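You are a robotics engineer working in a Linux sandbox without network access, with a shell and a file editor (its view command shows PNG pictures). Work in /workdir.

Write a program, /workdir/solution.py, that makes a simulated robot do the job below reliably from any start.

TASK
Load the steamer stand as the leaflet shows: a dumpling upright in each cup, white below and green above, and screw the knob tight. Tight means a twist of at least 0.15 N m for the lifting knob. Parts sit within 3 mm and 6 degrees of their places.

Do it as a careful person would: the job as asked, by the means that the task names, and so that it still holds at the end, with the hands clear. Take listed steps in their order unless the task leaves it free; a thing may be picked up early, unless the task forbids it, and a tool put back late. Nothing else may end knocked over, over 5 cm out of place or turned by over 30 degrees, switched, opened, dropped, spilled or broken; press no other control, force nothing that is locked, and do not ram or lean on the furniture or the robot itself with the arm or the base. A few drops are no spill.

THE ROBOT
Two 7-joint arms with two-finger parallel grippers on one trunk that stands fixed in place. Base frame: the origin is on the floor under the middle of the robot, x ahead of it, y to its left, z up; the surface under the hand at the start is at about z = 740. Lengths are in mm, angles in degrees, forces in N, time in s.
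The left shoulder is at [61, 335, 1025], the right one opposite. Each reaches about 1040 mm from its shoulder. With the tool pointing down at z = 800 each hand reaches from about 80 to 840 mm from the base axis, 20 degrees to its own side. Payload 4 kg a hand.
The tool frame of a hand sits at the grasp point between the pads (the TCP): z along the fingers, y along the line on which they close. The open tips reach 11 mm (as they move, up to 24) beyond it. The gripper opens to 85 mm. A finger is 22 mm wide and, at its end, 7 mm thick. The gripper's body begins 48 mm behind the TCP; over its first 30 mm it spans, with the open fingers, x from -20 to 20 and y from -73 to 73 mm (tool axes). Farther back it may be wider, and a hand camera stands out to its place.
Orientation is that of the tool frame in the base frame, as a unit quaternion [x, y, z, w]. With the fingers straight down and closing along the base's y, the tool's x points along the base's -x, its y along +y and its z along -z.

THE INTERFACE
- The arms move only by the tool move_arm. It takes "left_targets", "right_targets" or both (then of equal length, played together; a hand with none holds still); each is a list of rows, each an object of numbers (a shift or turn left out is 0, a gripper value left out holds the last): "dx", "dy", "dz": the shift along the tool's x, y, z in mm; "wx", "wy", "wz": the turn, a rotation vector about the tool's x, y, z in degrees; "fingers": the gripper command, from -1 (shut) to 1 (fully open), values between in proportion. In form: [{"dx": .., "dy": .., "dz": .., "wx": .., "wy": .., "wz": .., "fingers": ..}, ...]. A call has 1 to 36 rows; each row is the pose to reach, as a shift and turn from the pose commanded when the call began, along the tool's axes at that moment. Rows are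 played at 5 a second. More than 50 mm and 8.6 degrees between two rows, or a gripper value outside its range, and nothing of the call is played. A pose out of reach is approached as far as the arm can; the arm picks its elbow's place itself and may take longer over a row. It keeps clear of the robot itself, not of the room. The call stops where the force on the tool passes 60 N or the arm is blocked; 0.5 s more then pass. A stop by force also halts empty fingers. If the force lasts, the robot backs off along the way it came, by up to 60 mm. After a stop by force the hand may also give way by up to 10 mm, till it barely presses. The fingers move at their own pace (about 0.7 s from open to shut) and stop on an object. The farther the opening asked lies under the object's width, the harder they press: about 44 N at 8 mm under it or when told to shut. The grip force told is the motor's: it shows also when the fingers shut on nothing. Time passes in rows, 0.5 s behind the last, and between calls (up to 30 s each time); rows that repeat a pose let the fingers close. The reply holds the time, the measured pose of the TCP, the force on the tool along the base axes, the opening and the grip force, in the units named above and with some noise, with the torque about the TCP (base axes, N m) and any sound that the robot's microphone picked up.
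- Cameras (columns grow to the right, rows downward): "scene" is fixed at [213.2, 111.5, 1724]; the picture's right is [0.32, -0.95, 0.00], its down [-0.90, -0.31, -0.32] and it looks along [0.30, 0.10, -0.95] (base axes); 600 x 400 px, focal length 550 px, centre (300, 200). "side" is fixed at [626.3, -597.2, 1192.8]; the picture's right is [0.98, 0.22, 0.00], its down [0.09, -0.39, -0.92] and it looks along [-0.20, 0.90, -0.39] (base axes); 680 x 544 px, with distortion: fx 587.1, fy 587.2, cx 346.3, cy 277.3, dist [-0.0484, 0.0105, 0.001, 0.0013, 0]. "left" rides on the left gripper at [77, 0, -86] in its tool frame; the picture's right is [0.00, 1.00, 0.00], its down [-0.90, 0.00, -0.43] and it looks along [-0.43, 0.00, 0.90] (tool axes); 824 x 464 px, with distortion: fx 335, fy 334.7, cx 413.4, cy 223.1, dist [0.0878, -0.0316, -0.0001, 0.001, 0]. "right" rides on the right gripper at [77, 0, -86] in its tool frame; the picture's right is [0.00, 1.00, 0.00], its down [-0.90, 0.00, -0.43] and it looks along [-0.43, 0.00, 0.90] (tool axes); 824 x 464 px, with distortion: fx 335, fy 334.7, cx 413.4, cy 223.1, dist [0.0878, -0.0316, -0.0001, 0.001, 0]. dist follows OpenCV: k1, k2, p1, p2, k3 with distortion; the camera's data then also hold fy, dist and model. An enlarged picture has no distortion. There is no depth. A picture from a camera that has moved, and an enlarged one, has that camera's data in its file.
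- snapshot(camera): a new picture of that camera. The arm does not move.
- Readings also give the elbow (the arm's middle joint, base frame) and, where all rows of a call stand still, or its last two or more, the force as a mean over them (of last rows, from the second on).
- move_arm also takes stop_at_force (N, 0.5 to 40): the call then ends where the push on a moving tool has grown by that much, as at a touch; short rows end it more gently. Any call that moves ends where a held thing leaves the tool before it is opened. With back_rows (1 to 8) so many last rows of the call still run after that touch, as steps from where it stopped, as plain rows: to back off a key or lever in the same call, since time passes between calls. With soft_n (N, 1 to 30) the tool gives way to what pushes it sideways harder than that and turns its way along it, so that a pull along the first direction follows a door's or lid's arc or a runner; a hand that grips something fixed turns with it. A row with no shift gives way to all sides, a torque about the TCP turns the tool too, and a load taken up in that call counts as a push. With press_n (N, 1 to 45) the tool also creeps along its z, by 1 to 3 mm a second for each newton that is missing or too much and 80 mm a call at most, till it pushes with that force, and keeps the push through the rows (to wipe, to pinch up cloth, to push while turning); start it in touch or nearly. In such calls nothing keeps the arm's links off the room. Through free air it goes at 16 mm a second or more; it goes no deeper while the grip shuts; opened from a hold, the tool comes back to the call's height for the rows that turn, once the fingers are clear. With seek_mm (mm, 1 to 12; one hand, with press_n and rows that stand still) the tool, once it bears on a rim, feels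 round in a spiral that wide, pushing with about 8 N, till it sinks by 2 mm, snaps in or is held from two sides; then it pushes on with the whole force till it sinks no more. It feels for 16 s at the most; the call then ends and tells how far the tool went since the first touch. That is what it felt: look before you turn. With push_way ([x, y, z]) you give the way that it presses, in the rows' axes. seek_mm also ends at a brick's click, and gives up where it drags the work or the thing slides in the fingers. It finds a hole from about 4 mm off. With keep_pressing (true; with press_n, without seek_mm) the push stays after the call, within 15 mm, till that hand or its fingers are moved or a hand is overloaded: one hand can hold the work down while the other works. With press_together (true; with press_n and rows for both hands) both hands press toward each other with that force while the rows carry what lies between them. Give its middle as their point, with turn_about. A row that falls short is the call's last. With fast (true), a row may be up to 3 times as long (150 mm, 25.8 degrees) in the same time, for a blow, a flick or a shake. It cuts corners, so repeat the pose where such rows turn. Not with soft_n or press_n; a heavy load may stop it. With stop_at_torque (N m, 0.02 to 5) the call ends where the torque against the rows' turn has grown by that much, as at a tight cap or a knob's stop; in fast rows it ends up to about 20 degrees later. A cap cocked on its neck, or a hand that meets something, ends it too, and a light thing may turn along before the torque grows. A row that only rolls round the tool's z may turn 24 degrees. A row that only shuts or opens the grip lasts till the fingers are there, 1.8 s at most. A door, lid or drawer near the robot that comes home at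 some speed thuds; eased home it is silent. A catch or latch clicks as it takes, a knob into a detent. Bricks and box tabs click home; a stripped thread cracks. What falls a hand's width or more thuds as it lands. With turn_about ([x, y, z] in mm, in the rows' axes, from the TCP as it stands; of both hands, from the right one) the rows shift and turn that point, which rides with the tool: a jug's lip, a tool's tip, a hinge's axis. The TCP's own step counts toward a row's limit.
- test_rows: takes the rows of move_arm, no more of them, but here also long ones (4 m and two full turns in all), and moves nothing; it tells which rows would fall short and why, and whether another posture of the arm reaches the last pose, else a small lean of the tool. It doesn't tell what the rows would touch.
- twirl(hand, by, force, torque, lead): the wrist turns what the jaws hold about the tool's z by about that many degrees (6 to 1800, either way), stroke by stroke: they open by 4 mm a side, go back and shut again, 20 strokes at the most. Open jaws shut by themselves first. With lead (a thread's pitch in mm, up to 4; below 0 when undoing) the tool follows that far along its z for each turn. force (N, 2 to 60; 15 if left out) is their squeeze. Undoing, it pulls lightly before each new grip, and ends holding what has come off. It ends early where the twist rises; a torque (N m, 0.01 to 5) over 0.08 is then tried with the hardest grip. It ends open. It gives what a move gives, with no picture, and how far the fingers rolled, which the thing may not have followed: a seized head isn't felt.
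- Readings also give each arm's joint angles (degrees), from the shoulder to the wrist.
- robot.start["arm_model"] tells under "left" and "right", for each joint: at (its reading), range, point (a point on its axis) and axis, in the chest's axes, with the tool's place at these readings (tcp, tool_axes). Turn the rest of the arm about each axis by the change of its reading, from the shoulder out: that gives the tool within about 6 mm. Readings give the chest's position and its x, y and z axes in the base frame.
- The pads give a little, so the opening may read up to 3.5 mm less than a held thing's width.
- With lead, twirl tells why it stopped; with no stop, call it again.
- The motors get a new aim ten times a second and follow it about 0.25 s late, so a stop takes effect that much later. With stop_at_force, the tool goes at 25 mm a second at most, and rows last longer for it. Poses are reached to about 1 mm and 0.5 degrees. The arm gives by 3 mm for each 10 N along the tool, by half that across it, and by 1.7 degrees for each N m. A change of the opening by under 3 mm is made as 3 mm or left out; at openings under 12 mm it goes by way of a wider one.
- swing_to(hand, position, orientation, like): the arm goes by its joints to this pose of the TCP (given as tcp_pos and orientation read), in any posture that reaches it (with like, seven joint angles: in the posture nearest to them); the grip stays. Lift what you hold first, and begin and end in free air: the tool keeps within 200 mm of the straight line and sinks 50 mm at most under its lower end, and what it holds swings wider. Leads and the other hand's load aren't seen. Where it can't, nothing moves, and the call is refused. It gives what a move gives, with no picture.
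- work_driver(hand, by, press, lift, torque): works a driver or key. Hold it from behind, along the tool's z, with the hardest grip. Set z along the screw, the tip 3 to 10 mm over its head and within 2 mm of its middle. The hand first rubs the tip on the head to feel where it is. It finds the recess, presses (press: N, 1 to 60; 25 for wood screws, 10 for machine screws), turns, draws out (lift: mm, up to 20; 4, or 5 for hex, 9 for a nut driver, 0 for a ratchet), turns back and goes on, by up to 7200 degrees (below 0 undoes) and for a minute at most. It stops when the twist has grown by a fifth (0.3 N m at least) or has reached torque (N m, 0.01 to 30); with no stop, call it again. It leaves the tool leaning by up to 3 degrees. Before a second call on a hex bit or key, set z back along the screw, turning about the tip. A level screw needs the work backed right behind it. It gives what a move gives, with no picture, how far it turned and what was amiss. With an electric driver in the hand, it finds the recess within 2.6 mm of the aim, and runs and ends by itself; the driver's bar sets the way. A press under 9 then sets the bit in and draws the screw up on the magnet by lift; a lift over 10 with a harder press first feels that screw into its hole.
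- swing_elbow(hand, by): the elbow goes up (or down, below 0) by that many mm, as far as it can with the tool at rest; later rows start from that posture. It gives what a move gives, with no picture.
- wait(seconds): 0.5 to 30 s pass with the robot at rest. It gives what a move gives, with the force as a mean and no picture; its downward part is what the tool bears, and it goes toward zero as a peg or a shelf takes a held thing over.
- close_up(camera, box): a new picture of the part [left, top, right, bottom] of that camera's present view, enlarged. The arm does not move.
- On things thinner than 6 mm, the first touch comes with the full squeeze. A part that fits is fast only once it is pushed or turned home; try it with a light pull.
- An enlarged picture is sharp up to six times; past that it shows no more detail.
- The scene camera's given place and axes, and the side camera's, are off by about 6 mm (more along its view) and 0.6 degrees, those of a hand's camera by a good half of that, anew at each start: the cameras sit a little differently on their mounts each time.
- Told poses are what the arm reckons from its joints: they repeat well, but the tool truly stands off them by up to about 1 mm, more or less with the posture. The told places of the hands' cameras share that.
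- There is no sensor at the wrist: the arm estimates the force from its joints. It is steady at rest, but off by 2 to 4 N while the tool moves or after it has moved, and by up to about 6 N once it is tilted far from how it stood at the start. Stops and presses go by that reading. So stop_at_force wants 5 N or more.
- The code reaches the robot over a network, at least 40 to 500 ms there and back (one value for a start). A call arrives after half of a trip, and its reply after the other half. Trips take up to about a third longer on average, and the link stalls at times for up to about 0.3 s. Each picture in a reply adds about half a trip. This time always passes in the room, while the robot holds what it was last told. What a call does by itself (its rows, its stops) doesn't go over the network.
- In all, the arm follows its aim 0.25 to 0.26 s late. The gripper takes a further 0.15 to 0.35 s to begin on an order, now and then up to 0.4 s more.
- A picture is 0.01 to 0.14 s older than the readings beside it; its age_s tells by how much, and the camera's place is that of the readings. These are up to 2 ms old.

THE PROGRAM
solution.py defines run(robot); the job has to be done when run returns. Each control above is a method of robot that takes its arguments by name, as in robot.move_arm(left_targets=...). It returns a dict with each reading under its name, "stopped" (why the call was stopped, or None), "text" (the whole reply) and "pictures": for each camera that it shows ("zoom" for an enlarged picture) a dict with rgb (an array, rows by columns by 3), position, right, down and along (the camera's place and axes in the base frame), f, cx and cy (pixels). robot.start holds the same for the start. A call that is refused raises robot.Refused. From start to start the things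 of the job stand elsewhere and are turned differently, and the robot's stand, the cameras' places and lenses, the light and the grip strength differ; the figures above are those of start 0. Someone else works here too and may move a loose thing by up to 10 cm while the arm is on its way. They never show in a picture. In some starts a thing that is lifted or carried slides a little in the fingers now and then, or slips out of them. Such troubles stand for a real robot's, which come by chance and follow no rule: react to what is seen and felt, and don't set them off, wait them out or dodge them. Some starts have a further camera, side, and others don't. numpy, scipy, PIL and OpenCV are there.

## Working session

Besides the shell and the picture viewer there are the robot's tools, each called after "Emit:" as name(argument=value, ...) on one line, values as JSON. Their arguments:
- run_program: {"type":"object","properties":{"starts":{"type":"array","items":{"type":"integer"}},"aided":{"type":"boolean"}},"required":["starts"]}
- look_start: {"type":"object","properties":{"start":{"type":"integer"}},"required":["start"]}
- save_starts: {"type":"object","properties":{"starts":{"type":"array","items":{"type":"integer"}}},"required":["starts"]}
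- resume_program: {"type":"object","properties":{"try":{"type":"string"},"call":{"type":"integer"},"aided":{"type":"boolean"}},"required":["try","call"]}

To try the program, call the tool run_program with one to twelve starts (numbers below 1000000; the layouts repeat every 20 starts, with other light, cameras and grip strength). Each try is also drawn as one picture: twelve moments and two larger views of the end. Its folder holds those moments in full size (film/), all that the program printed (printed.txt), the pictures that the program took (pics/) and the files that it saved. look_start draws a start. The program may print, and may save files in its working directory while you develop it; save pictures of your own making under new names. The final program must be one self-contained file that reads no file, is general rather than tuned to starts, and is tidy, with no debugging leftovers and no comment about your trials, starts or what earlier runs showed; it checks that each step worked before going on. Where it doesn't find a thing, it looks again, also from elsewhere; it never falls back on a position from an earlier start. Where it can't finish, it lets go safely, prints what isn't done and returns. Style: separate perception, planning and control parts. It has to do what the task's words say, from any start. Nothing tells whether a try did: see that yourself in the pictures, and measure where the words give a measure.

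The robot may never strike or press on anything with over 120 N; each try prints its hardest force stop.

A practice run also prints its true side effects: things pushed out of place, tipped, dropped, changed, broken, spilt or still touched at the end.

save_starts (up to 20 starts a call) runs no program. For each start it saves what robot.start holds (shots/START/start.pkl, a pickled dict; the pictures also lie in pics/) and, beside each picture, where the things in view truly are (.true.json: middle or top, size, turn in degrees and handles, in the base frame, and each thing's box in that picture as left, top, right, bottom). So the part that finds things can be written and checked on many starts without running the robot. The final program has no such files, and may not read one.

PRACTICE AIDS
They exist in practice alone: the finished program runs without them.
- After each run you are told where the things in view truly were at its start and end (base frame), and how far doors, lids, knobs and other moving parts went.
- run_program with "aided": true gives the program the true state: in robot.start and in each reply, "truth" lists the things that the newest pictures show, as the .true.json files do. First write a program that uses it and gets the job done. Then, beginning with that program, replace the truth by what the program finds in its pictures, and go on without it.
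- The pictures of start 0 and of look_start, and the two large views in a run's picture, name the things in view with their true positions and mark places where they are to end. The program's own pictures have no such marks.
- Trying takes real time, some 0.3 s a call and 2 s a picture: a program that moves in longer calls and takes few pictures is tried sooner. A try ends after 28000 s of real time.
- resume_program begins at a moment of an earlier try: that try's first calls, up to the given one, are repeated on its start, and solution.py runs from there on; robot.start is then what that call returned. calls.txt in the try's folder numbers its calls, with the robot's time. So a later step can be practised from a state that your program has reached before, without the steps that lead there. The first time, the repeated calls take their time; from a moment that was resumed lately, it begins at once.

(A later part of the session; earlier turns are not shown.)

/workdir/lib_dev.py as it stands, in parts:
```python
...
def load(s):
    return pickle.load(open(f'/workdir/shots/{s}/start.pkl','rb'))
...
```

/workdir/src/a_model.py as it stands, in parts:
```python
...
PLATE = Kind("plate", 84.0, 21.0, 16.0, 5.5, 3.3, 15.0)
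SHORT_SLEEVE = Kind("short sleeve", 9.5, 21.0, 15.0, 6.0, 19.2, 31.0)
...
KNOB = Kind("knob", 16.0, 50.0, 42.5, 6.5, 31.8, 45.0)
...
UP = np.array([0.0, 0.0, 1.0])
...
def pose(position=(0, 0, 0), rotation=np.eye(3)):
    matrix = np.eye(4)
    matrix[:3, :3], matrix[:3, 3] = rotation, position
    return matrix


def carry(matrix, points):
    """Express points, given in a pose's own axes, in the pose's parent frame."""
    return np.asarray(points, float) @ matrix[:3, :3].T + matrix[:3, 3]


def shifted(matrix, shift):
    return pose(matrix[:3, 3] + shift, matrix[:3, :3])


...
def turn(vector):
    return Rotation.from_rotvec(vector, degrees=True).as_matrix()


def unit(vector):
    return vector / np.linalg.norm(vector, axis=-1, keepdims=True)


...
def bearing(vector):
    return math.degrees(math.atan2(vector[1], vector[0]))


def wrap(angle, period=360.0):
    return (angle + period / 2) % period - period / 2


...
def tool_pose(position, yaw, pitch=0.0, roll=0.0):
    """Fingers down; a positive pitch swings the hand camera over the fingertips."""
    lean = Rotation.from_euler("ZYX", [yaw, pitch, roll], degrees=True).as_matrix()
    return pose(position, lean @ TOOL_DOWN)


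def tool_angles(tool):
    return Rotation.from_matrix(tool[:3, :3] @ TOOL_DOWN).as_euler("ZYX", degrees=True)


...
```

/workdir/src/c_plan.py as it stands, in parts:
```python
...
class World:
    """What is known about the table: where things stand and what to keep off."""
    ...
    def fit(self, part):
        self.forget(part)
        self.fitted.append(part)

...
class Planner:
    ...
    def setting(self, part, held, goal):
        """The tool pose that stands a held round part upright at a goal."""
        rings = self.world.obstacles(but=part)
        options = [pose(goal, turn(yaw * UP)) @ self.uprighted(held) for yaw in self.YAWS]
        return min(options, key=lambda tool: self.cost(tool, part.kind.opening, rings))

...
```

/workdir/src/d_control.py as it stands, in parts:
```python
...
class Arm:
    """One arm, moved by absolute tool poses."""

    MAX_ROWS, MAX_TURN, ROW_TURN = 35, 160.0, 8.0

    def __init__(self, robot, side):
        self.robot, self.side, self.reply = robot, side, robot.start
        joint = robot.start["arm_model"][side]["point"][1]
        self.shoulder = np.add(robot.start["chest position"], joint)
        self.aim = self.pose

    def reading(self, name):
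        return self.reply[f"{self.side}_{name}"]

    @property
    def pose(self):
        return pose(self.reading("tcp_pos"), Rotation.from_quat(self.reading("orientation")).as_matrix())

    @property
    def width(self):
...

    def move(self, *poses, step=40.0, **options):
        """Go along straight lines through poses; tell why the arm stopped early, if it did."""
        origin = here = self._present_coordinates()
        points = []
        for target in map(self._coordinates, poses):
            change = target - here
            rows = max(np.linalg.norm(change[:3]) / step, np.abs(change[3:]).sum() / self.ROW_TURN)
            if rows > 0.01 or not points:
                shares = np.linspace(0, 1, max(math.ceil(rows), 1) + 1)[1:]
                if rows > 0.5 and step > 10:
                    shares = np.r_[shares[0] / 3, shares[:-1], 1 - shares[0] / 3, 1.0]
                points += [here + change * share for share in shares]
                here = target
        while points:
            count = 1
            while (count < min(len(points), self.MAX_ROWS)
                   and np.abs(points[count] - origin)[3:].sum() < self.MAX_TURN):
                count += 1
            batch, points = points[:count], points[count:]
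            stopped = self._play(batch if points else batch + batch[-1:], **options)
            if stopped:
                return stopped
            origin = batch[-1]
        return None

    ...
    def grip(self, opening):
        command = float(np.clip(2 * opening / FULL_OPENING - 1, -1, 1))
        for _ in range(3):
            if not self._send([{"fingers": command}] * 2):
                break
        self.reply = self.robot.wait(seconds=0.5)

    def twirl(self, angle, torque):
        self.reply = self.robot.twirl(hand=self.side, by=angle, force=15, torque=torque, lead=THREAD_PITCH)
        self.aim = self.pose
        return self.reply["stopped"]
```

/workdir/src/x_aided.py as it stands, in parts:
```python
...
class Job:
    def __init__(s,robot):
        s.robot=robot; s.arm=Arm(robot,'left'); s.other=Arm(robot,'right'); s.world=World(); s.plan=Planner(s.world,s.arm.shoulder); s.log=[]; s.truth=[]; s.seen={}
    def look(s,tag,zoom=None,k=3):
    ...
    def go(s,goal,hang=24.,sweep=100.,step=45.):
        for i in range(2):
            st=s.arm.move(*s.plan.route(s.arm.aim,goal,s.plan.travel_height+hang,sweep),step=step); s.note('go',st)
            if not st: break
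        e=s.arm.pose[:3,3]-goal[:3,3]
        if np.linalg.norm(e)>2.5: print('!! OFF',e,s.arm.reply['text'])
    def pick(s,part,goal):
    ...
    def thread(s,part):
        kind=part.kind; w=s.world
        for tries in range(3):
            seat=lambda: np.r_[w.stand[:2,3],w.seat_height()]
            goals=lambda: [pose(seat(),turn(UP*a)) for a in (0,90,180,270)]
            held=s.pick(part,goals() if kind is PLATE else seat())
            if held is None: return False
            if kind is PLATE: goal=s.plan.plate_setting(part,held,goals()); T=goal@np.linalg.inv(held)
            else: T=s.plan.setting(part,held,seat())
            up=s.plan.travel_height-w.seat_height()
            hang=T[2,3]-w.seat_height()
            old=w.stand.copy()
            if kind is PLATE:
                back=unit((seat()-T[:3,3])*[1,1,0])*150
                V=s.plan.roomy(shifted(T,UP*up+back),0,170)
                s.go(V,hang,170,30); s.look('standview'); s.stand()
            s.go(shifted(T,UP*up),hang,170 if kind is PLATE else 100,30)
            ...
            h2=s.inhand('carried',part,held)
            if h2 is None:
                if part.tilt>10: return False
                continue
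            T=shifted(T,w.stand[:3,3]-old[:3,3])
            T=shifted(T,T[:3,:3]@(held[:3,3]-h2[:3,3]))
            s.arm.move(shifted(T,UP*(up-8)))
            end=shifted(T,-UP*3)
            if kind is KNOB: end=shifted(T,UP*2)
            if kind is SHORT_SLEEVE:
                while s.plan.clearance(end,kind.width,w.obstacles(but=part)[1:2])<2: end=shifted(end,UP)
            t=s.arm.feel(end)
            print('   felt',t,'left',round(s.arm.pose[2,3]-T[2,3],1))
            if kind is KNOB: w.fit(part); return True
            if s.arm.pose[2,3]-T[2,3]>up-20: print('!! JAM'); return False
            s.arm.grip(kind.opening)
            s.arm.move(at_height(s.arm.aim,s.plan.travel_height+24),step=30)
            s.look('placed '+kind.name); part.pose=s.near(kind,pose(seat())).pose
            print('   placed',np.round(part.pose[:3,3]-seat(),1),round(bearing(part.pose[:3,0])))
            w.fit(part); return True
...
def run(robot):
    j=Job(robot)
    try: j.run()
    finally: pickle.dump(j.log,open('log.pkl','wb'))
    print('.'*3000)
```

```bash
cd /workdir; cat > kin_dev.py <<'E'
import numpy as np, pickle, lib_dev as l
exec(open('src/a_model.py').read())
class Kin:
    def __init__(s,start,side='left'):
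        m=start['arm_model'][side]; s.at=np.array(m['at']); s.p=np.array(m['point'])+start['chest position']; s.a=unit(np.array(m['axis']))
        s.T=pose(np.array(m['tcp'])+start['chest position'],np.array(m['tool_axes']).T)
    def fk(s,q):
        M=np.eye(4); P=[];A=[]
        for p,a,d in zip(s.p,s.a,q-s.at):
            P.append(carry(M,p)); A.append(M[:3,:3]@a)
            R=turn(a*d); M=M@pose(p-R@p,R)
        return M@s.T,np.array(P),np.array(A)
    def track(s,q,T,W=np.ones(7)):
        for i in range(4):
            F,P,A=s.fk(q)
            e=np.r_[(T[:3,3]-F[:3,3])/1000,Rotation.from_matrix(T[:3,:3]@F[:3,:3].T).as_rotvec()]
            J=np.vstack([np.cross(A,F[:3,3]-P).T/1000,A.T])*W
            q=q+np.degrees(W*(J.T@np.linalg.solve(J@J.T+1e-6*np.eye(6),e)))
        return q
if __name__=='__main__':
    st=l.load(4); K=Kin(st)
    L=pickle.load(open('runs/009_start4/log.pkl','rb'))
    S=[e['state'] for e in L if 'zoom' not in e['tag']]
    P=lambda s:pose(s['left_tcp_pos'],Rotation.from_quat(s['left_orientation']).as_matrix())
    for a,b in list(zip(S,S[1:]))[:11]:
        q=np.array(a['left_joint angles']); A,B=P(a),P(b)
        print('fk err',np.round(K.fk(q)[0][:3,3]-A[:3,3],1),np.round(K.fk(q)[1][3]-a['left_elbow'],1))
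        ca=np.r_[A[:3,3],tool_angles(A)]; cb=np.r_[B[:3,3],tool_angles(B)]
        ca[3]=wrap(ca[3]+180)-180; cb[3]=wrap(cb[3]+180)-180
        for t in np.linspace(0,1,40):
            c=ca+(cb-ca)*t; q=K.track(q,tool_pose(c[:3],*c[3:]))
        print(np.round(cb),np.round(q,1),b['left_joint angles'])
E
python3 kin_dev.py
```

```text
fk err [-0.1 -0.2  0.4] [0.4 0.6 0.2]
[ 420.  212.  954. -270.   -0.   -0.] [ 18.6  15.6   0.4 106.4   0.2  58.1  71.5] [17.6, 15.6, -0.8, 106.3, 0.6, 58.2, 71.1]
fk err [ 0.  -0.   0.6] [0.6 0.1 0.1]
[ 420.   21.  955. -270.   -0.   -0.] [37.7 27.3 -4.4 88.2  2.5 64.8 47.1] [38.5, 27.2, -3.2, 88.2, 1.9, 64.8, 47.6]
fk err [0.3 0.3 0.6] [-0.1  0.8  0.3]
[ 420. -138.  955. -270.   -0.   -0.] [51.  42.9 -3.1 59.9  2.4 77.6 36. ] [50.6, 42.9, -4.1, 59.9, 3.0, 77.5, 35.6]
fk err [-0.6 -0.5 -0.2] [-0.2 -0.3  0.4]
[ 400.  -72.  890. -270.   -0.   -0.] [47.2 37.8 -4.4 82.6  3.3 59.9 37.5] [47.8, 37.7, -3.3, 82.7, 2.6, 59.8, 38.1]
fk err [ 0.5 -0.1  0.2] [-0.2  0.4 -0.1]
[ 400.  -14.  870. -270.   25.    0.] [ 14.6  31.4 -24.5 111.1 -17.6  26.7  70.5] [14.8, 31.3, -24.1, 111.2, -18.1, 26.6, 71.0]
fk err [ 0.3  0.7 -0.2] [-0.2  0.6 -0.5]
[ 406.  -91.  890. -180.  -10.   -0.] [ 57.4  45.2  21.5  70.8 -22.1  75.  -33.4] [56.4, 45.0, 19.5, 70.7, -20.7, 74.7, -34.3]
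fk err [0.1 0.4 0.2] [ 0.4  0.4 -0.1]
[ 312.  -91.  930. -180.   25.    0.] [101.   30.1  39.8 101.8   6.2  43.9 -71.2] [101.2, 30.1, 40.2, 101.8, 5.9, 44.0, -70.8]
fk err [0.3 0.  0.6] [ 0.1  0.4 -0.1]
[ 401. -167.  870.  -90.   25.    0.] [  68.    73.3   45.8   20.1  -27.5  112.1 -140.6] [67.9, 73.0, 44.1, 20.3, -26.0, 111.8, -140.8]
fk err [ 0.  -0.   0.7] [-0.3  0.1  0.6]
[ 400. -109.  890.  -90.    0.    0.] [  74.5   45.7   42.8   77.4  -31.4   68.9 -119.2] [75.1, 46.1, 44.1, 77.4, -32.4, 69.3, -118.5]
fk err [ 0.1  0.3 -0.1] [-0.1  0.  -0.7]
[ 390.  142.  886. -272.   30.   -1.] [-32.2  32.4 -52.5 123.   -7.3  28.4  83.8] [-32.5, 32.6, -52.8, 123.0, -6.9, 28.4, 83.6]
fk err [-0.1  0.6  0. ] [-0.4  0.1  0. ]
[ 373.  147.  818. -273.   28.   -2.] [-25.8  39.4 -45.3 130.6  -2.8  12.4  84.2] [-24.9, 38.7, -43.6, 130.7, -8.8, 12.6, 90.3]
```

```bash
cd /workdir; cat src/a_model.py src/c_plan.py src/d_control.py > solution.py; cat >> solution.py <<'E'
def run(robot):
    def say(r,tag): print(tag,r['time_s'],r['left_tcp_pos'],r['left_joint angles'],r['left_elbow'],r['stopped'],r['text'][:200].replace('\n',' | '))
    say(robot.start,'start')
    for by in (20,100,100,5):
        try: say(robot.swing_elbow(hand='left',by=by),by)
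        except robot.Refused as e: print('refused',by,e)
    r=robot.wait(seconds=.5); say(r,'wait')
    row=lambda **k:[{a:b*(i+1)/10 for a,b in k.items()} for i in range(10)]
    say(robot.move_arm(left_targets=row(wy=-30)),'unpitch')
    for by in (100,):
        try: say(robot.swing_elbow(hand='left',by=by),by)
        except robot.Refused as e: print('refused',by,e)
E
sed -i 's/wy=-30/wy=30/' solution.py; python3 -c "
exec(open('src/a_model.py').read())
print(Rotation.from_matrix(tool_pose([0,0,0],90,30)[:3,:3].T@tool_pose([0,0,0],90,0)[:3,:3]).as_rotvec(degrees=True))"; sed -i 's/wy=30/wy=-30/' solution.py
```

```text
[ 0.00000000e+00 -3.00000000e+01  5.76888806e-15]
```

Emit:
resume_program(try="runs/009_start4", call=33, aided=true)

```text
start 4: the program ran to its end; ended at 73 s after 7 calls; force stops 0; side effects: none; picture: runs/010_start4/film.png
truly, at the start (base frame, mm): steamer stand middle [535.0, 165.0, 793.0], turned -90.0 degrees; short sleeve middle [361.0, 158.0, 758.0], turned -95.0 degrees; steamer plate middle [411.0, 391.0, 751.0], turned -103.0 degrees; white potato dumpling middle [573.0, 470.0, 763.0], turned -90.0 degrees; white potato dumpling middle [573.0, 414.0, 763.0], turned -53.0 degrees; white potato dumpling middle [572.0, 358.0, 763.0], turned -16.0 degrees; white potato dumpling middle [572.0, 302.0, 763.0], turned 21.0 degrees; long sleeve middle [356.0, 100.0, 765.0], turned -95.0 degrees; steamer plate middle [400.0, -91.0, 751.0], turned -90.0 degrees; green potato dumpling middle [585.0, 17.0, 763.0], turned -99.0 degrees; green potato dumpling middle [577.0, -38.0, 763.0], turned -62.0 degrees; green potato dumpling middle [568.0, -94.0, 763.0], turned -25.0 degrees; green potato dumpling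 middle [559.0, -149.0, 763.0], turned 12.0 degrees; lifting knob middle [350.0, 43.0, 773.0], turned -95.0 degrees; peg board middle [356.0, 100.0, 750.0], turned -95.0 degrees; green dumpling board middle [572.0, -66.0, 744.0], turned -99.0 degrees
truly, at the end (base frame, mm): steamer stand middle [535.0, 165.0, 793.0], turned -90.0 degrees; short sleeve middle [361.0, 158.0, 758.0], turned -95.0 degrees; steamer plate middle [411.0, 391.0, 751.0], turned -103.0 degrees; white potato dumpling middle [573.0, 470.0, 763.0], turned -90.0 degrees; white potato dumpling middle [573.0, 414.0, 763.0], turned -53.0 degrees; white potato dumpling middle [572.0, 358.0, 763.0], turned -16.0 degrees; white potato dumpling middle [572.0, 302.0, 763.0], turned 21.0 degrees; long sleeve middle [356.0, 100.0, 765.0], turned -95.0 degrees; steamer plate middle [400.0, -91.0, 751.0], turned -90.0 degrees; green potato dumpling middle [585.0, 17.0, 763.0], turned -99.0 degrees; green potato dumpling middle [577.0, -38.0, 763.0], turned -62.0 degrees; green potato dumpling middle [568.0, -94.0, 763.0], turned -25.0 degrees; green potato dumpling middle [559.0, -149.0, 763.0], turned 12.0 degrees; lifting knob middle [350.0, 43.0, 773.0], turned -95.0 degrees; peg board middle [356.0, 100.0, 750.0], turned -95.0 degrees; green dumpling board middle [572.0, -66.0, 744.0], turned -99.0 degrees
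omething outside); the commanded pose is now the measured one time_s: 62.3 | left_tcp_pos: [390.6, 142.4, 885.6] | left_orientation: [-0.675, 0.692, -0.183, -0.178] | left_contact_force: [0.4, -0.2, -1.1] | left_wrist_torque: [-0.14, 0.14, 0.03] | left_width: 31.6 | left_gr
20 63.9 [390.8, 144.0, 884.8] [-25.6, 28.5, -41.6, 123.2, -21.4, 30.2, 98.0] [233.9, 421.1, 1397.0] None time_s: 63.9 | left_tcp_pos: [390.8, 144.0, 884.8] | left_orientation: [-0.677, 0.691, -0.183, -0.178] | left_contact_force: [0.9, -0.5, -1.6] | left_wrist_torque: [-0.12, 0.1, 0.1] | left_width: 31.6 | left_gras
100 65.8 [390.7, 143.9, 884.9] [-4.8, 22.8, -13.2, 123.9, -42.3, 37.7, 118.9] [221.0, 349.0, 1413.1] None time_s: 65.8 | left_tcp_pos: [390.7, 143.9, 884.9] | left_orientation: [-0.676, 0.691, -0.182, -0.179] | left_contact_force: [2.1, 1.7, -1.3] | left_wrist_torque: [-0.33, 0.17, -0.12] | left_width: 31.6 | left_gr
100 66.8 [390.8, 144.0, 884.8] [-4.9, 22.8, -13.3, 123.9, -42.2, 37.7, 118.8] [221.0, 349.0, 1413.1] None time_s: 66.8 | left_tcp_pos: [390.8, 144.0, 884.8] | left_orientation: [-0.676, 0.691, -0.182, -0.179] | left_contact_force: [2.1, 1.7, -1.3] | left_wrist_torque: [-0.33, 0.17, -0.12] | left_width: 31.6 | left_gr
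5 67.9 [390.8, 144.0, 884.8] [-4.9, 22.8, -13.3, 123.9, -42.2, 37.7, 118.8] [221.0, 349.0, 1413.1] None time_s: 67.9 | left_tcp_pos: [390.8, 144.0, 884.8] | left_orientation: [-0.676, 0.691, -0.182, -0.179] | left_contact_force: [1.9, 1.7, -1.4] | left_wrist_torque: [-0.34, 0.15, -0.11] | left_width: 31.6 | left_gr
wait 69.1 [390.8, 144.0, 884.8] [-4.9, 22.8, -13.3, 123.9, -42.2, 37.7, 118.8] [221.0, 349.0, 1413.1] None time_s: 69.1 | left_tcp_pos: [390.8, 144.0, 884.8] | left_orientation: [-0.676, 0.691, -0.182, -0.179] | left_contact_force: [1.9, 1.7, -1.3] | left_mean force: [2.0, 1.65, -1.27] | left_wrist_torque: [-0.33, 0
unpitch 71.8 [391.5, 143.5, 884.8] [33.7, 21.5, 5.3, 113.4, -1.8, 44.8, 63.4] [192.0, 248.1, 1415.9] None time_s: 71.8 | left_tcp_pos: [391.5, 143.5, 884.8] | left_orientation: [-0.701, 0.713, -0.002, 0.007] | left_contact_force: [1.7, -1.8, 0.7] | left_wrist_torque: [0.55, 0.33, 0.13] | left_width: 31.6 | left_grasp
100 72.9 [391.1, 143.1, 884.8] [33.8, 21.5, 5.2, 113.4, -1.8, 44.7, 63.4] [191.9, 249.0, 1416.0] None time_s: 72.9 | left_tcp_pos: [391.1, 143.1, 884.8] | left_orientation: [-0.701, 0.713, -0.002, 0.007] | left_contact_force: [1.2, -0.8, 0.5] | left_wrist_torque: [0.42, 0.28, 0.14] | left_width: 31.6 | left_grasp
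```

```bash
cd /workdir; cat > t1.py <<'E'
from kin_dev import *
st=l.load(4); K=Kin(st); sh=K.p[1]
def ik(T):
    w=T[:3,3]-310*T[:3,2]-sh; az=bearing(w)
    q0=np.array([-az,25,0,95,0,60,wrap(az-180-tool_angles(T)[0])])
    def res(q):
        F,P,A=K.fk(q)
        return np.r_[F[:3,3]-T[:3,3],Rotation.from_matrix(F[:3,:3]@T[:3,:3].T).as_rotvec(degrees=True),q[2]]
    return least_squares(res,q0).x
def lean(q):
    F,P,A=K.fk(q); w=F[:3,3]-310*F[:3,2]-sh; n=np.cross(UP,unit(w*[1,1,0]))
    return (P[3]-sh)@n,P[3][1]
def sim(ca,cb):
    ca=np.array(ca,float); cb=np.array(cb,float); q=ik(tool_pose(ca[:3],*ca[3:])); l0=lean(q)
    for t in np.linspace(0,1,30):
        c=ca+(cb-ca)*t; q=K.track(q,tool_pose(c[:3],*c[3:]))
    print(ca,cb,np.round(l0),np.round(lean(q)),np.round(q))
for p in ([350,380,890],[570,440,890],[535,165,890],[330,160,890]):
    sim(p+[-270,0],p+[-180,0]); sim(p+[-90,0],p+[-180,0]); sim(p+[-270,0],p+[-270,10]); sim(p+[-270,0],p+[-270,-10]);sim(p+[-270,20],p+[-180,20])
sim([535,165,890,-270,0],[570,440,890,-270,0]);sim([400,-90,890,-270,0],[350,400,890,-270,0]);sim([400,165,890,-270,0],[350,400,890,-270,0]);sim([400,400,890,-270,0],[400,400,780,-270,0]);sim([570,470,890,-270,-20],[570,470,780,-270,-20])
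E
python3 t1.py
```

```text
[ 350.  380.  890. -270.    0.] [ 350.  380.  890. -180.    0.] [  3. 351.] [-19. 329.] [  4.  12.  17. 127.  -5.  41.  16.]
[350. 380. 890. -90.   0.] [ 350.  380.  890. -180.    0.] [  3. 351.] [ 26. 374.] [-25.  13. -17. 126.   6.  41.   4.]
[ 350.  380.  890. -270.    0.] [ 350.  380.  890. -270.   10.] [  3. 351.] [  6. 372.] [-21.  14.  -2. 125. -13.  45. 119.]
[ 350.  380.  890. -270.    0.] [ 350.  380.  890. -270.  -10.] [  3. 351.] [ -0. 332.] [  2.  12.   2. 128.  15.  41.  78.]
[ 350.  380.  890. -270.   20.] [ 350.  380.  890. -180.   20.] [  4. 397.] [ -1. 339.] [ -9.   3.   7. 145. -23.  15.  37.]
[ 570.  440.  890. -270.    0.] [ 570.  440.  890. -180.    0.] [  4. 389.] [-58. 329.] [  2.  38.  23.  85. -16.  61.  25.]
[570. 440. 890. -90.   0.] [ 570.  440.  890. -180.    0.] [  4. 389.] [ 66. 451.] [-26.  39. -23.  84.  17.  61.  -1.]
[ 570.  440.  890. -270.    0.] [ 570.  440.  890. -270.   10.] [  4. 389.] [ 16. 429.] [-21.  39.  -5.  81.  -7.  63. 110.]
[ 570.  440.  890. -270.    0.] [ 570.  440.  890. -270.  -10.] [  4. 389.] [-11. 349.] [-3. 36.  5. 87.  8. 56. 93.]
[ 570.  440.  890. -270.   20.] [ 570.  440.  890. -180.   20.] [  4. 445.] [-57. 328.] [  2.  28.  25. 107. -35.  32.  46.]
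[ 535.  165.  890. -270.    0.] [ 535.  165.  890. -180.    0.] [  3. 257.] [-59. 198.] [ 34.  36.  23.  89. -16.  59.  -6.]
[535. 165. 890. -90.   0.] [ 535.  165.  890. -180.    0.] [  3. 257.] [ 66. 315.] [  5.  37. -23.  88.  16.  59. -33.]
[ 535.  165.  890. -270.    0.] [ 535.  165.  890. -270.   10.] [  3. 257.] [ 18. 297.] [ 9. 34. -6. 92. -8. 53. 81.]
[ 535.  165.  890. -270.    0.] [ 535.  165.  890. -270.  -10.] [  3. 257.] [ -9. 218.] [27. 37.  5. 84.  7. 63. 63.]
[ 535.  165.  890. -270.   20.] [ 535.  165.  890. -180.   20.] [  3. 307.] [-102.  162.] [ 54.  30.  42. 111. -28.  29.   3.]
[ 330.  160.  890. -270.    0.] [ 330.  160.  890. -180.    0.] [  2. 278.] [-27. 253.] [ 48.  15.  19. 123.  -7.  43. -24.]
[330. 160. 890. -90.   0.] [ 330.  160.  890. -180.    0.] [  2. 278.] [ 34. 304.] [ 16.  16. -19. 122.   8.  43. -40.]
[ 330.  160.  890. -270.    0.] [ 330.  160.  890. -270.   10.] [  2. 278.] [  7. 304.] [ 20.  13.  -3. 127. -14.  37.  78.]
[ 330.  160.  890. -270.    0.] [ 330.  160.  890. -270.  -10.] [  2. 278.] [ -1. 246.] [ 41.  19.   2. 118.   9.  50.  45.]
[ 330.  160.  890. -270.   20.] [ 330.  160.  890. -180.   20.] [  2. 314.] [-38. 262.] [ 81.   9.  40. 139.  22.  21. -61.]
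[ 535.  165.  890. -270.    0.] [ 570.  440.  890. -270.    0.] [  3. 257.] [  1. 387.] [-12.  37.   1.  84.  -1.  59. 103.]
[ 400.  -90.  890. -270.    0.] [ 350.  400.  890. -270.    0.] [  4. 128.] [-11. 344.] [ -5.  12.  10. 127.  -3.  41. 107.]
[ 400.  165.  890. -270.    0.] [ 350.  400.  890. -270.    0.] [  3. 269.] [ -8. 347.] [ -7.  12.   8. 126.  -2.  41. 107.]
[ 400.  400.  890. -270.    0.] [ 400.  400.  780. -270.    0.] [  3. 362.] [  5. 382.] [-12.  32.   0. 125.  -0.  23. 102.]
[ 570.  470.  890. -270.  -20.] [ 570.  470.  780. -270.  -20.] [  4. 353.] [ -5. 348.] [-2. 47.  3. 93. 27. 42. 73.]
```

```bash
cd /workdir; cat >> src/a_model.py <<'E'

class Linkage:
    """The arm's chain of joints, to foresee where the elbow goes along a path."""

    def __init__(self, start, side):
        model, chest = start["arm_model"][side], np.array(start["chest position"])
        self.rest = np.array(model["at"])
        self.points, self.axes = np.array(model["point"]) + chest, unit(np.array(model["axis"]))
        self.tool = pose(np.array(model["tcp"]) + chest, np.array(model["tool_axes"]).T)
        self.shoulder = self.points[1]

    def forward(self, joints):
        """The tool's pose, and each joint's point and axis."""
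        link, points, axes = np.eye(4), [], []
        for point, axis, rotation in zip(self.points, self.axes, turn(self.axes * (joints - self.rest)[:, None])):
            points.append(carry(link, point))
            axes.append(link[:3, :3] @ axis)
            link = link @ pose(point - rotation @ point, rotation)
        return link @ self.tool, np.array(points), np.array(axes)

    def follow(self, joints, target):
        """The joints after the least motion that takes the tool to a nearby pose."""
        for _ in range(2):
            tool, points, axes = self.forward(joints)
            error = np.r_[(target[:3, 3] - tool[:3, 3]) / 1000.0,
                          Rotation.from_matrix(target[:3, :3] @ tool[:3, :3].T).as_rotvec()]
            jacobian = np.vstack([np.cross(axes, tool[:3, 3] - points).T / 1000.0, axes.T])
            joints = joints + np.degrees(np.linalg.pinv(jacobian, 1e-2) @ error)
        return joints

    def elbow(self, joints):
        """The elbow's place, and how far it leans to the left of its highest place."""
        points = self.forward(joints)[1]
        left = np.cross(UP, unit((points[5] - self.shoulder) * (1, 1, 0)))
        return points[3], (points[3] - self.shoulder) @ left

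E
python3 - <<'E'
import re
s=open('/workdir/src/d_control.py').read()
s=s.replace('''    MAX_ROWS, MAX_TURN, ROW_TURN = 35, 160.0, 8.0

    def __init__(self, robot, side):
        self.robot, self.side, self.reply = robot, side, robot.start
        joint = robot.start["arm_model"][side]["point"][1]
        self.shoulder = np.add(robot.start["chest position"], joint)
        self.aim = self.pose
''','''    MAX_ROWS, MAX_TURN, ROW_TURN = 35, 160.0, 8.0
    ELBOW_LEAN, ELBOW_ROOM, LEAST_ELBOW_ROOM = 70.0, 120.0, 80.0

    def __init__(self, robot, side, world):
        self.robot, self.side, self.world, self.reply = robot, side, world, robot.start
        self.linkage = Linkage(robot.start, side)
        self.shoulder = self.linkage.shoulder
        self.aim = self.pose
''')
s=s.replace('''        while points:
            count = 1
            while (count < min(len(points), self.MAX_ROWS)
                   and np.abs(points[count] - origin)[3:].sum() < self.MAX_TURN):
                count += 1
            batch, points = points[:count], points[count:]
''','''        while points:
            count = 1
            while (count < min(len(points), self.MAX_ROWS)
                   and np.abs(points[count] - origin)[3:].sum() < self.MAX_TURN):
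                count += 1
            count = self._clear_rows(points[:count], may_swing=step > 10)
            if not count:
                return "the elbow would meet the wall"
            batch, points = points[:count], points[count:]
''')
s=s.replace('''    def move(self, *poses''','''    def _clear_rows(self, points, may_swing):
        """How many rows may be played before the elbow has to be swung back up."""
        joints = np.array(self.reading("joint angles"))
        first_lean = self.linkage.elbow(joints)[1]
        for count, point in enumerate(points):
            joints = self.linkage.follow(joints, tool_pose(point[:3], *point[3:]))
            elbow, lean = self.linkage.elbow(joints)
            room = self.world.wall - elbow[1]
            astray = abs(lean) > max(self.ELBOW_LEAN, abs(first_lean)) or (room < self.ELBOW_ROOM and lean > 25.0)
            if may_swing and astray and count == 0:
                self.reply = self.robot.swing_elbow(hand=self.side, by=150)
                return self._clear_rows(points[:4], may_swing=False)
            if room < self.LEAST_ELBOW_ROOM or (may_swing and astray):
                return count
        return len(points)

    def move(self, *poses''')
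open('/workdir/src/d_control.py','w').write(s)
s=open('/workdir/src/x_aided.py').read()
s=s.replace("s.arm=Arm(robot,'left'); s.other=Arm(robot,'right'); s.world=World();","s.world=World(); s.arm=Arm(robot,'left',s.world); s.other=Arm(robot,'right',s.world);")
s=s.replace("held=s.pick(part,goals() if kind is PLATE else seat())","held=s.pick(part,goals() if kind is PLATE else seat()+UP*(25 if kind is SHORT_SLEEVE else 0))")
s=s.replace("else: T=s.plan.setting(part,held,seat())","else:\n                lift=UP*(25 if kind is SHORT_SLEEVE else 0); T=shifted(s.plan.setting(part,held,seat()+lift),-lift)")
s=s.replace("if kind is KNOB: w.fit(part); return True","""if kind is KNOB:
                for i in range(5):
                    st=s.arm.twirl(1080,.25); print('   twirl',st,s.arm.reply['left_tcp_pos'],s.arm.reply.get('fingers rolled'))
                    if st and 'torque' in st: break
                s.arm.grip(50); s.arm.move(shifted(s.arm.aim,UP*70)); s.look('placed knob')
                w.fit(part); return True""")
s=s.replace("if not st: break\n        e=","if not st: break\n            if 'block' in st: raise SystemExit\n        e=")
s=s.replace("print('.'*3000)","print('.'*30)")
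s=s.replace("    try: j.run()\n","    try: j.run()\n    except SystemExit: print('!! ABORT')\n")
open('/workdir/src/x_aided.py','w').write(s)
E
cd src; cat a_model.py c_plan.py d_control.py x_aided.py > ../solution.py; python3 -m py_compile ../solution.py
```

```text
(no output)
```

Emit:
run_program(starts=[4], aided=true)

```text
start 4: the program ran to its end; ended at 664 s after 332 calls; force stops 0; side effects: none; picture: runs/011_start4/film.png
truly, at the start (base frame, mm): steamer stand middle [535.0, 165.0, 793.0], turned -90.0 degrees; short sleeve middle [361.0, 158.0, 758.0], turned -95.0 degrees; steamer plate middle [411.0, 391.0, 751.0], turned -103.0 degrees; white potato dumpling middle [573.0, 470.0, 763.0], turned -90.0 degrees; white potato dumpling middle [573.0, 414.0, 763.0], turned -53.0 degrees; white potato dumpling middle [572.0, 358.0, 763.0], turned -16.0 degrees; white potato dumpling middle [572.0, 302.0, 763.0], turned 21.0 degrees; long sleeve middle [356.0, 100.0, 765.0], turned -95.0 degrees; steamer plate middle [400.0, -91.0, 751.0], turned -90.0 degrees; green potato dumpling middle [585.0, 17.0, 763.0], turned -99.0 degrees; green potato dumpling middle [577.0, -38.0, 763.0], turned -62.0 degrees; green potato dumpling middle [568.0, -94.0, 763.0], turned -25.0 degrees; green potato dumpling middle [559.0, -149.0, 763.0], turned 12.0 degrees; lifting knob middle [350.0, 43.0, 773.0], turned -95.0 degrees; peg board middle [356.0, 100.0, 750.0], turned -95.0 degrees; green dumpling board middle [572.0, -66.0, 744.0], turned -99.0 degrees
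truly, at the end (base frame, mm): steamer stand middle [535.0, 165.0, 793.0], turned -90.0 degrees; short sleeve middle [535.0, 165.0, 762.0], turned -72.0 degrees; steamer plate middle [535.0, 165.0, 783.0], turned -90.0 degrees; white potato dumpling middle [569.0, 200.0, 790.0], turned 44.0 degrees; white potato dumpling middle [501.0, 131.0, 790.0], turned 53.0 degrees; white potato dumpling middle [501.0, 199.0, 790.0], turned -120.0 degrees; white potato dumpling middle [569.0, 131.0, 790.0], turned -86.0 degrees; long sleeve middle [535.0, 165.0, 802.0], turned -35.0 degrees; steamer plate middle [535.0, 165.0, 830.0], turned -89.0 degrees; green potato dumpling middle [570.0, 132.0, 837.0], turned -83.0 degrees; green potato dumpling middle [501.0, 198.0, 837.0], turned -46.0 degrees; green potato dumpling middle [502.0, 130.0, 837.0], turned 82.0 degrees; green potato dumpling middle [568.0, 199.0, 837.0], turned 102.0 degrees; lifting knob middle [535.0, 165.0, 857.0], turned -83.0 degrees; steamer stand leaflet middle [750.0, 128.0, 873.0], turned -90.0 degrees; peg board middle [356.0, 100.0, 750.0], turned -95.0 degrees
.8 22.3 
   felt False left -2.6
   placed [0. 0. 0.] -90
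white dumpling grasp 0.9 (np.float64(240.0), 0) [572. 302. 748.]
   lifted [ 0.2 -0.   0. ] tilt 0 (35.2, 2.5) 35.2 2.3 
   carried [0.5 0.8 0.6] tilt 0 None 35.2 1.8 
   placed [0. 0. 0.] 0 yaw 135
white dumpling grasp 0.9 (np.float64(240.0), 0) [572. 358. 748.]
   lifted [-0.2 -0.6  0.1] tilt 0 (34.8, 1.9) 34.8 1.9 
   carried [ 0.5 -0.1  0.1] tilt 0 None 34.8 2.1 
   placed [0. 0. 0.] 0 yaw 135
white dumpling grasp 1.4 (np.float64(120.0), 0) [573. 414. 748.]
   lifted [-0.4  0.7  0.4] tilt 0 (35.2, 2.2) 35.2 1.9 
   carried [-0.5 -0.6 -0.6] tilt 0 None 35.2 2.5 
   placed [0. 0. 0.] 0 yaw -135
white dumpling grasp 9.9 (np.float64(90.0), -10) [573. 470. 748.]
   lifted [-1.2  0.1  0.8] tilt 0 (35.6, 2.6) 35.6 2.4 
   carried [-0.5 -0.  -0.1] tilt 0 None 35.6 1.9 
   placed [0. 1. 0.] 0 yaw -135
long sleeve grasp 5.6 (np.float64(120.0), 0) [356. 100. 748.]
   lifted [-0.1  0.7  0.1] tilt 0 (19.6, 26.7) 19.6 26.7 
   carried [-0.3 -0.7  0.1] tilt 0 None 19.6 26.9 
   felt True left -0.3
   placed [0. 0. 0.] -35
plate grasp 0.3 (np.float64(315.0), False) [400. -91. 740.]
   lifted [ 0.4 -0.5  2.3] tilt 2 (4.4, 24.7) 4.4 24.2 
   carried [0.1 0.7 0. ] tilt 2 None 4.4 24.2 
   felt False left -2.4
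   placed [0. 0. 0.] -90
green dumpling grasp 0.5 (np.float64(120.0), 0) [585.  17. 748.]
   lifted [0.5 0.2 0.7] tilt 0 (35.2, 2.5) 35.2 1.7 
   carried [-0.5 -0.  -0. ] tilt 0 None 35.2 2.1 
   placed [1. 0. 0.] 0 yaw 135
green dumpling grasp 0.5 (np.float64(120.0), 0) [577. -38. 748.]
   lifted [ 0.   0.  -0.2] tilt 0 (35.2, 3.0) 35.2 2.5 
   carried [0.1 0.4 0.3] tilt 0 None 35.2 2.6 
   placed [0. 0. 0.] 0 yaw 135
green dumpling grasp 0.9 (np.float64(120.0), 0) [568. -94. 748.]
   lifted [0.1 0.2 0.3] tilt 0 (35.2, 2.8) 35.2 2.2 
   carried [-0.2 -0.3 -0.1] tilt 0 None 35.2 2.7 
   placed [0. 0. 0.] 0 yaw -135
green dumpling grasp 3.7 (np.float64(135.0), 10) [ 559. -149.  748.]
   lifted [0.3 0.1 0.1] tilt 0 (35.2, 2.0) 35.2 3.2 
   carried [-0.1  0.2 -0. ] tilt 0 None 35.2 2.1 
   placed [-1.  0.  0.] 0 yaw -135
knob grasp 0.1 (np.float64(135.0), 0) [350.  43. 748.]
   lifted [0.5 0.5 0.2] tilt 0 (31.6, 27.0) 31.6 26.7 
   carried [-0.1  0.2  0.2] tilt 0 None 31.6 26.9 
   felt True left 6.9
   twirl None [534.8, 165.2, 895.5] 930.0
   twirl None [535.0, 165.3, 894.3] 720.0
   twirl the twist at the wrist rose to the torque asked for [535.3, 165.5, 893.5] 502.0
ALL PLACED
..............................
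```

View /workdir/runs/011_start4/film.png

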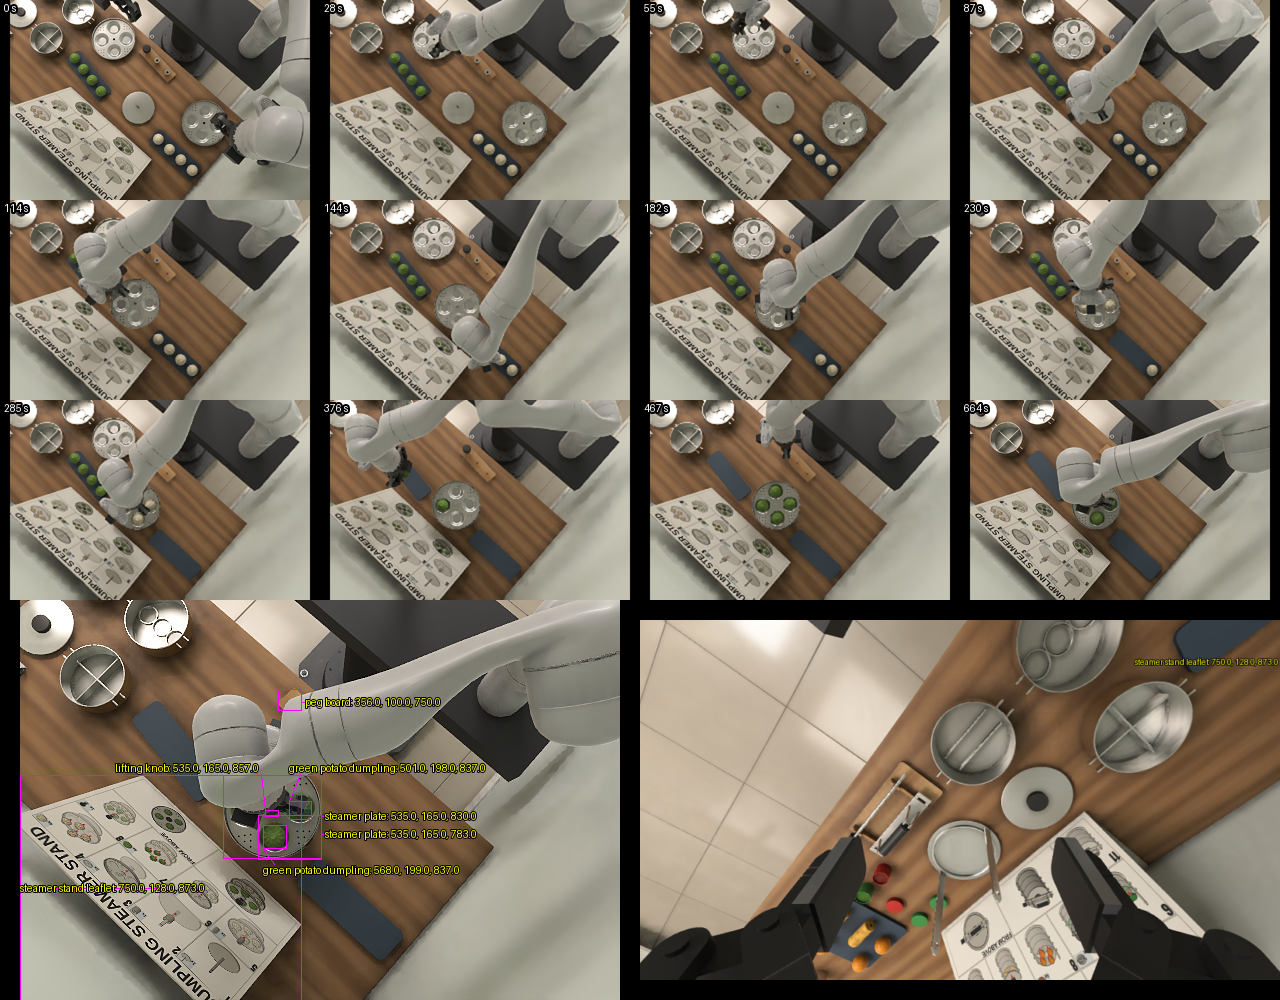

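```bash
cd /workdir; head -12 runs/011_start4/printed.txt; du -sh runs/011_start4; grep -c swing runs/011_start4/calls.txt; sed -i "s/print('.'\*30)/print('.'*2500)/" src/x_aided.py; cd src; cat a_model.py c_plan.py d_control.py x_aided.py > ../solution.py
```

```text
13 things
short sleeve grasp 0.6 (np.float64(150.0), 0) [361. 158. 748.]
   lifted [ 0.3 -0.4  0.4] tilt 0 (19.6, 26.5) 19.6 27.3 
   carried [-0.4  0.1 -0.9] tilt 0 None 19.6 26.2 
   felt False left 15.0
   placed [0. 0. 0.] -71
plate grasp 0.6 (np.float64(0.0), False) [411. 391. 740.]
   lifted [-0.  -0.2  3.3] tilt 2 (2.8, 22.6) 2.8 22.2 
   carried [-0.2 -0.2 -0.4] tilt 2 None 2.8 22.3 
   felt False left -2.6
   placed [0. 0. 0.] -90
white dumpling grasp 0.9 (np.float64(240.0), 0) [572. 302. 748.]
93M	runs/011_start4
5
```

Emit:
run_program(starts=[0,1,2,3,5,6,7,8], aided=true)

```text
start 0: the program ran to its end; ended at 232 s after 160 calls; force stops 0; side effects: st white broken; picture: runs/012_start0/film.png
truly, at the start (base frame, mm): steamer stand middle [522.0, 164.0, 793.0], turned -86.0 degrees; short sleeve middle [408.0, 216.0, 758.0], turned -101.0 degrees; steamer plate middle [427.0, 378.0, 751.0], turned -93.0 degrees; white potato dumpling middle [581.0, 454.0, 763.0], turned -92.0 degrees; white potato dumpling middle [580.0, 398.0, 763.0], turned -55.0 degrees; white potato dumpling middle [578.0, 342.0, 763.0], turned -18.0 degrees; white potato dumpling middle [576.0, 286.0, 763.0], turned 19.0 degrees; long sleeve middle [396.0, 159.0, 765.0], turned -101.0 degrees; steamer plate middle [425.0, -53.0, 751.0], turned -93.0 degrees; green potato dumpling middle [584.0, 59.0, 763.0], turned -90.0 degrees; green potato dumpling middle [584.0, 3.0, 763.0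], turned -53.0 degrees; green potato dumpling middle [584.0, -53.0, 763.0], turned -16.0 degrees; green potato dumpling middle [584.0, -109.0, 763.0], turned 21.0 degrees; lifting knob middle [385.0, 102.0, 773.0], turned -101.0 degrees; white dumpling board middle [579.0, 370.0, 744.0], turned -92.0 degrees; peg board middle [396.0, 159.0, 750.0], turned -101.0 degrees
truly, at the end (base frame, mm): steamer stand middle [522.0, 164.0, 793.0], turned -86.0 degrees; short sleeve middle [522.0, 164.0, 762.0], turned -109.0 degrees; steamer plate middle [522.0, 164.0, 783.0], turned -90.0 degrees; white potato dumpling middle [581.0, 454.0, 763.0], turned -92.0 degrees; white potato dumpling middle [580.0, 398.0, 763.0], turned -55.0 degrees; white potato dumpling middle [579.0, 342.0, 763.0], turned -15.0 degrees; white potato dumpling middle [556.0, 130.0, 790.0], turned -87.0 degrees; long sleeve middle [396.0, 159.0, 765.0], turned -101.0 degrees; steamer plate middle [425.0, -53.0, 751.0], turned -93.0 degrees; green potato dumpling middle [584.0, 59.0, 763.0], turned -90.0 degrees; green potato dumpling middle [584.0, 3.0, 763.0], turned -53.0 degrees; green potato dumpling middle [584.0, -53.0, 763.0], turned -16.0 degrees; green potato dumpling middle [584.0, -109.0, 763.0], turned 21.0 degrees; lifting knob middle [385.0, 102.0, 773.0], turned -101.0 degrees; white dumpling board middle [579.0, 370.0, 744.0], turned -92.0 degrees; steamer stand leaflet middle [739.0, 164.0, 873.0], turned -88.0 degrees
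................................................................................................................................................................................................................................................................................................................................................................................................................................................................................................................................................................................................................................................................................................................................................................................................................................................................................................................................................................................................................................................................................................................................................................................................................................................................................................................................................................................................................................................................................................................................................................................................................................................................................................................................................................................................................................................................................................................................................................................................................................................................................................................................................................................................................................................................................................................................................................................................................................................................................................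...................................................................................................

start 1: the program ran to its end; ended at 715 s after 325 calls; force stops 0; side effects: none; picture: runs/012_start1/film.png
truly, at the start (base frame, mm): steamer stand middle [502.0, 265.0, 793.0], turned -92.0 degrees; short sleeve middle [352.0, 309.0, 758.0], turned -83.0 degrees; steamer plate middle [443.0, 500.0, 751.0], turned -87.0 degrees; white potato dumpling middle [584.0, 539.0, 763.0], turned -90.0 degrees; white potato dumpling middle [584.0, 483.0, 763.0], turned -53.0 degrees; white potato dumpling middle [584.0, 427.0, 763.0], turned -16.0 degrees; white potato dumpling middle [584.0, 371.0, 763.0], turned 21.0 degrees; long sleeve middle [359.0, 252.0, 765.0], turned -83.0 degrees; steamer plate middle [422.0, 54.0, 751.0], turned -86.0 degrees; green potato dumpling middle [584.0, 159.0, 763.0], turned -90.0 degrees; green potato dumpling middle [584.0, 103.0, 763.0], turned -53.0 degrees; green potato dumpling middle [584.0, 47.0, 763.0], turned -16.0 degrees; green potato dumpling middle [584.0, -9.0, 763.0], turned 21.0 degrees; lifting knob middle [366.0, 194.0, 773.0], turned -83.0 degrees; carrying handle middle [410.0, -541.0, 786.0], turned -90.0 degrees; tiffin carrier middle [545.0, -520.0, 827.0], turned -90.0 degrees
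truly, at the end (base frame, mm): steamer stand middle [502.0, 265.0, 793.0], turned -92.0 degrees; short sleeve middle [503.0, 266.0, 762.0], turned -107.0 degrees; steamer plate middle [502.0, 265.0, 783.0], turned -91.0 degrees; white potato dumpling middle [536.0, 298.0, 790.0], turned 30.0 degrees; white potato dumpling middle [469.0, 232.0, 790.0], turned -67.0 degrees; white potato dumpling middle [468.0, 299.0, 790.0], turned -120.0 degrees; white potato dumpling middle [535.0, 231.0, 790.0], turned -85.0 degrees; long sleeve middle [502.0, 265.0, 802.0], turned -39.0 degrees; steamer plate middle [502.0, 265.0, 830.0], turned -90.0 degrees; green potato dumpling middle [537.0, 232.0, 837.0], turned -75.0 degrees; green potato dumpling middle [469.0, 299.0, 837.0], turned -38.0 degrees; green potato dumpling middle [470.0, 232.0, 837.0], turned 90.0 degrees; green potato dumpling middle [537.0, 300.0, 837.0], turned 95.0 degrees; lifting knob middle [502.0, 265.0, 857.0], turned -103.0 degrees; peg board middle [359.0, 252.0, 750.0], turned -83.0 degrees; steamer stand leaflet middle [733.0, 289.0, 873.0], turned -91.0 degrees
.............................................................................................................................................................................................................................................................................................................................................................................................................................................................................................................................................................................................................................................................................................................................................................................................................................................................................................................................................................................................................................................................................................................................................................................................................................................................................................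......................................................................................................................................................................................................................................................................................................................................................................................................................................................................................................................................................................................................................................................................................................................................................................................................................................................................................................................................................................................................................................................................................................................................................................................................................................................................................................

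start 2: the program ran to its end; ended at 731 s after 360 calls; force stops 2, the hardest at 83 N; side effects: none; picture: runs/012_start2/film.png
truly, at the start (base frame, mm): steamer stand middle [443.0, 217.0, 793.0], turned -90.0 degrees; short sleeve middle [281.0, 288.0, 758.0], turned -80.0 degrees; steamer plate middle [311.0, 441.0, 751.0], turned -86.0 degrees; white potato dumpling middle [464.0, 494.0, 763.0], turned -89.0 degrees; white potato dumpling middle [465.0, 438.0, 763.0], turned -52.0 degrees; white potato dumpling middle [466.0, 382.0, 763.0], turned -15.0 degrees; white potato dumpling middle [466.0, 326.0, 763.0], turned 22.0 degrees; long sleeve middle [291.0, 231.0, 765.0], turned -80.0 degrees; steamer plate middle [312.0, 21.0, 751.0], turned -96.0 degrees; green potato dumpling middle [469.0, 82.0, 763.0], turned -90.0 degrees; green potato dumpling middle [469.0, 26.0, 763.0], turned -53.0 degrees; green potato dumpling middle [469.0, -30.0, 763.0], turned -16.0 degrees; green potato dumpling middle [469.0, -86.0, 763.0], turned 21.0 degrees; lifting knob middle [301.0, 174.0, 773.0], turned -80.0 degrees; green dumpling board middle [469.0, -2.0, 744.0], turned -90.0 degrees; white dumpling board middle [465.0, 410.0, 744.0], turned -89.0 degrees
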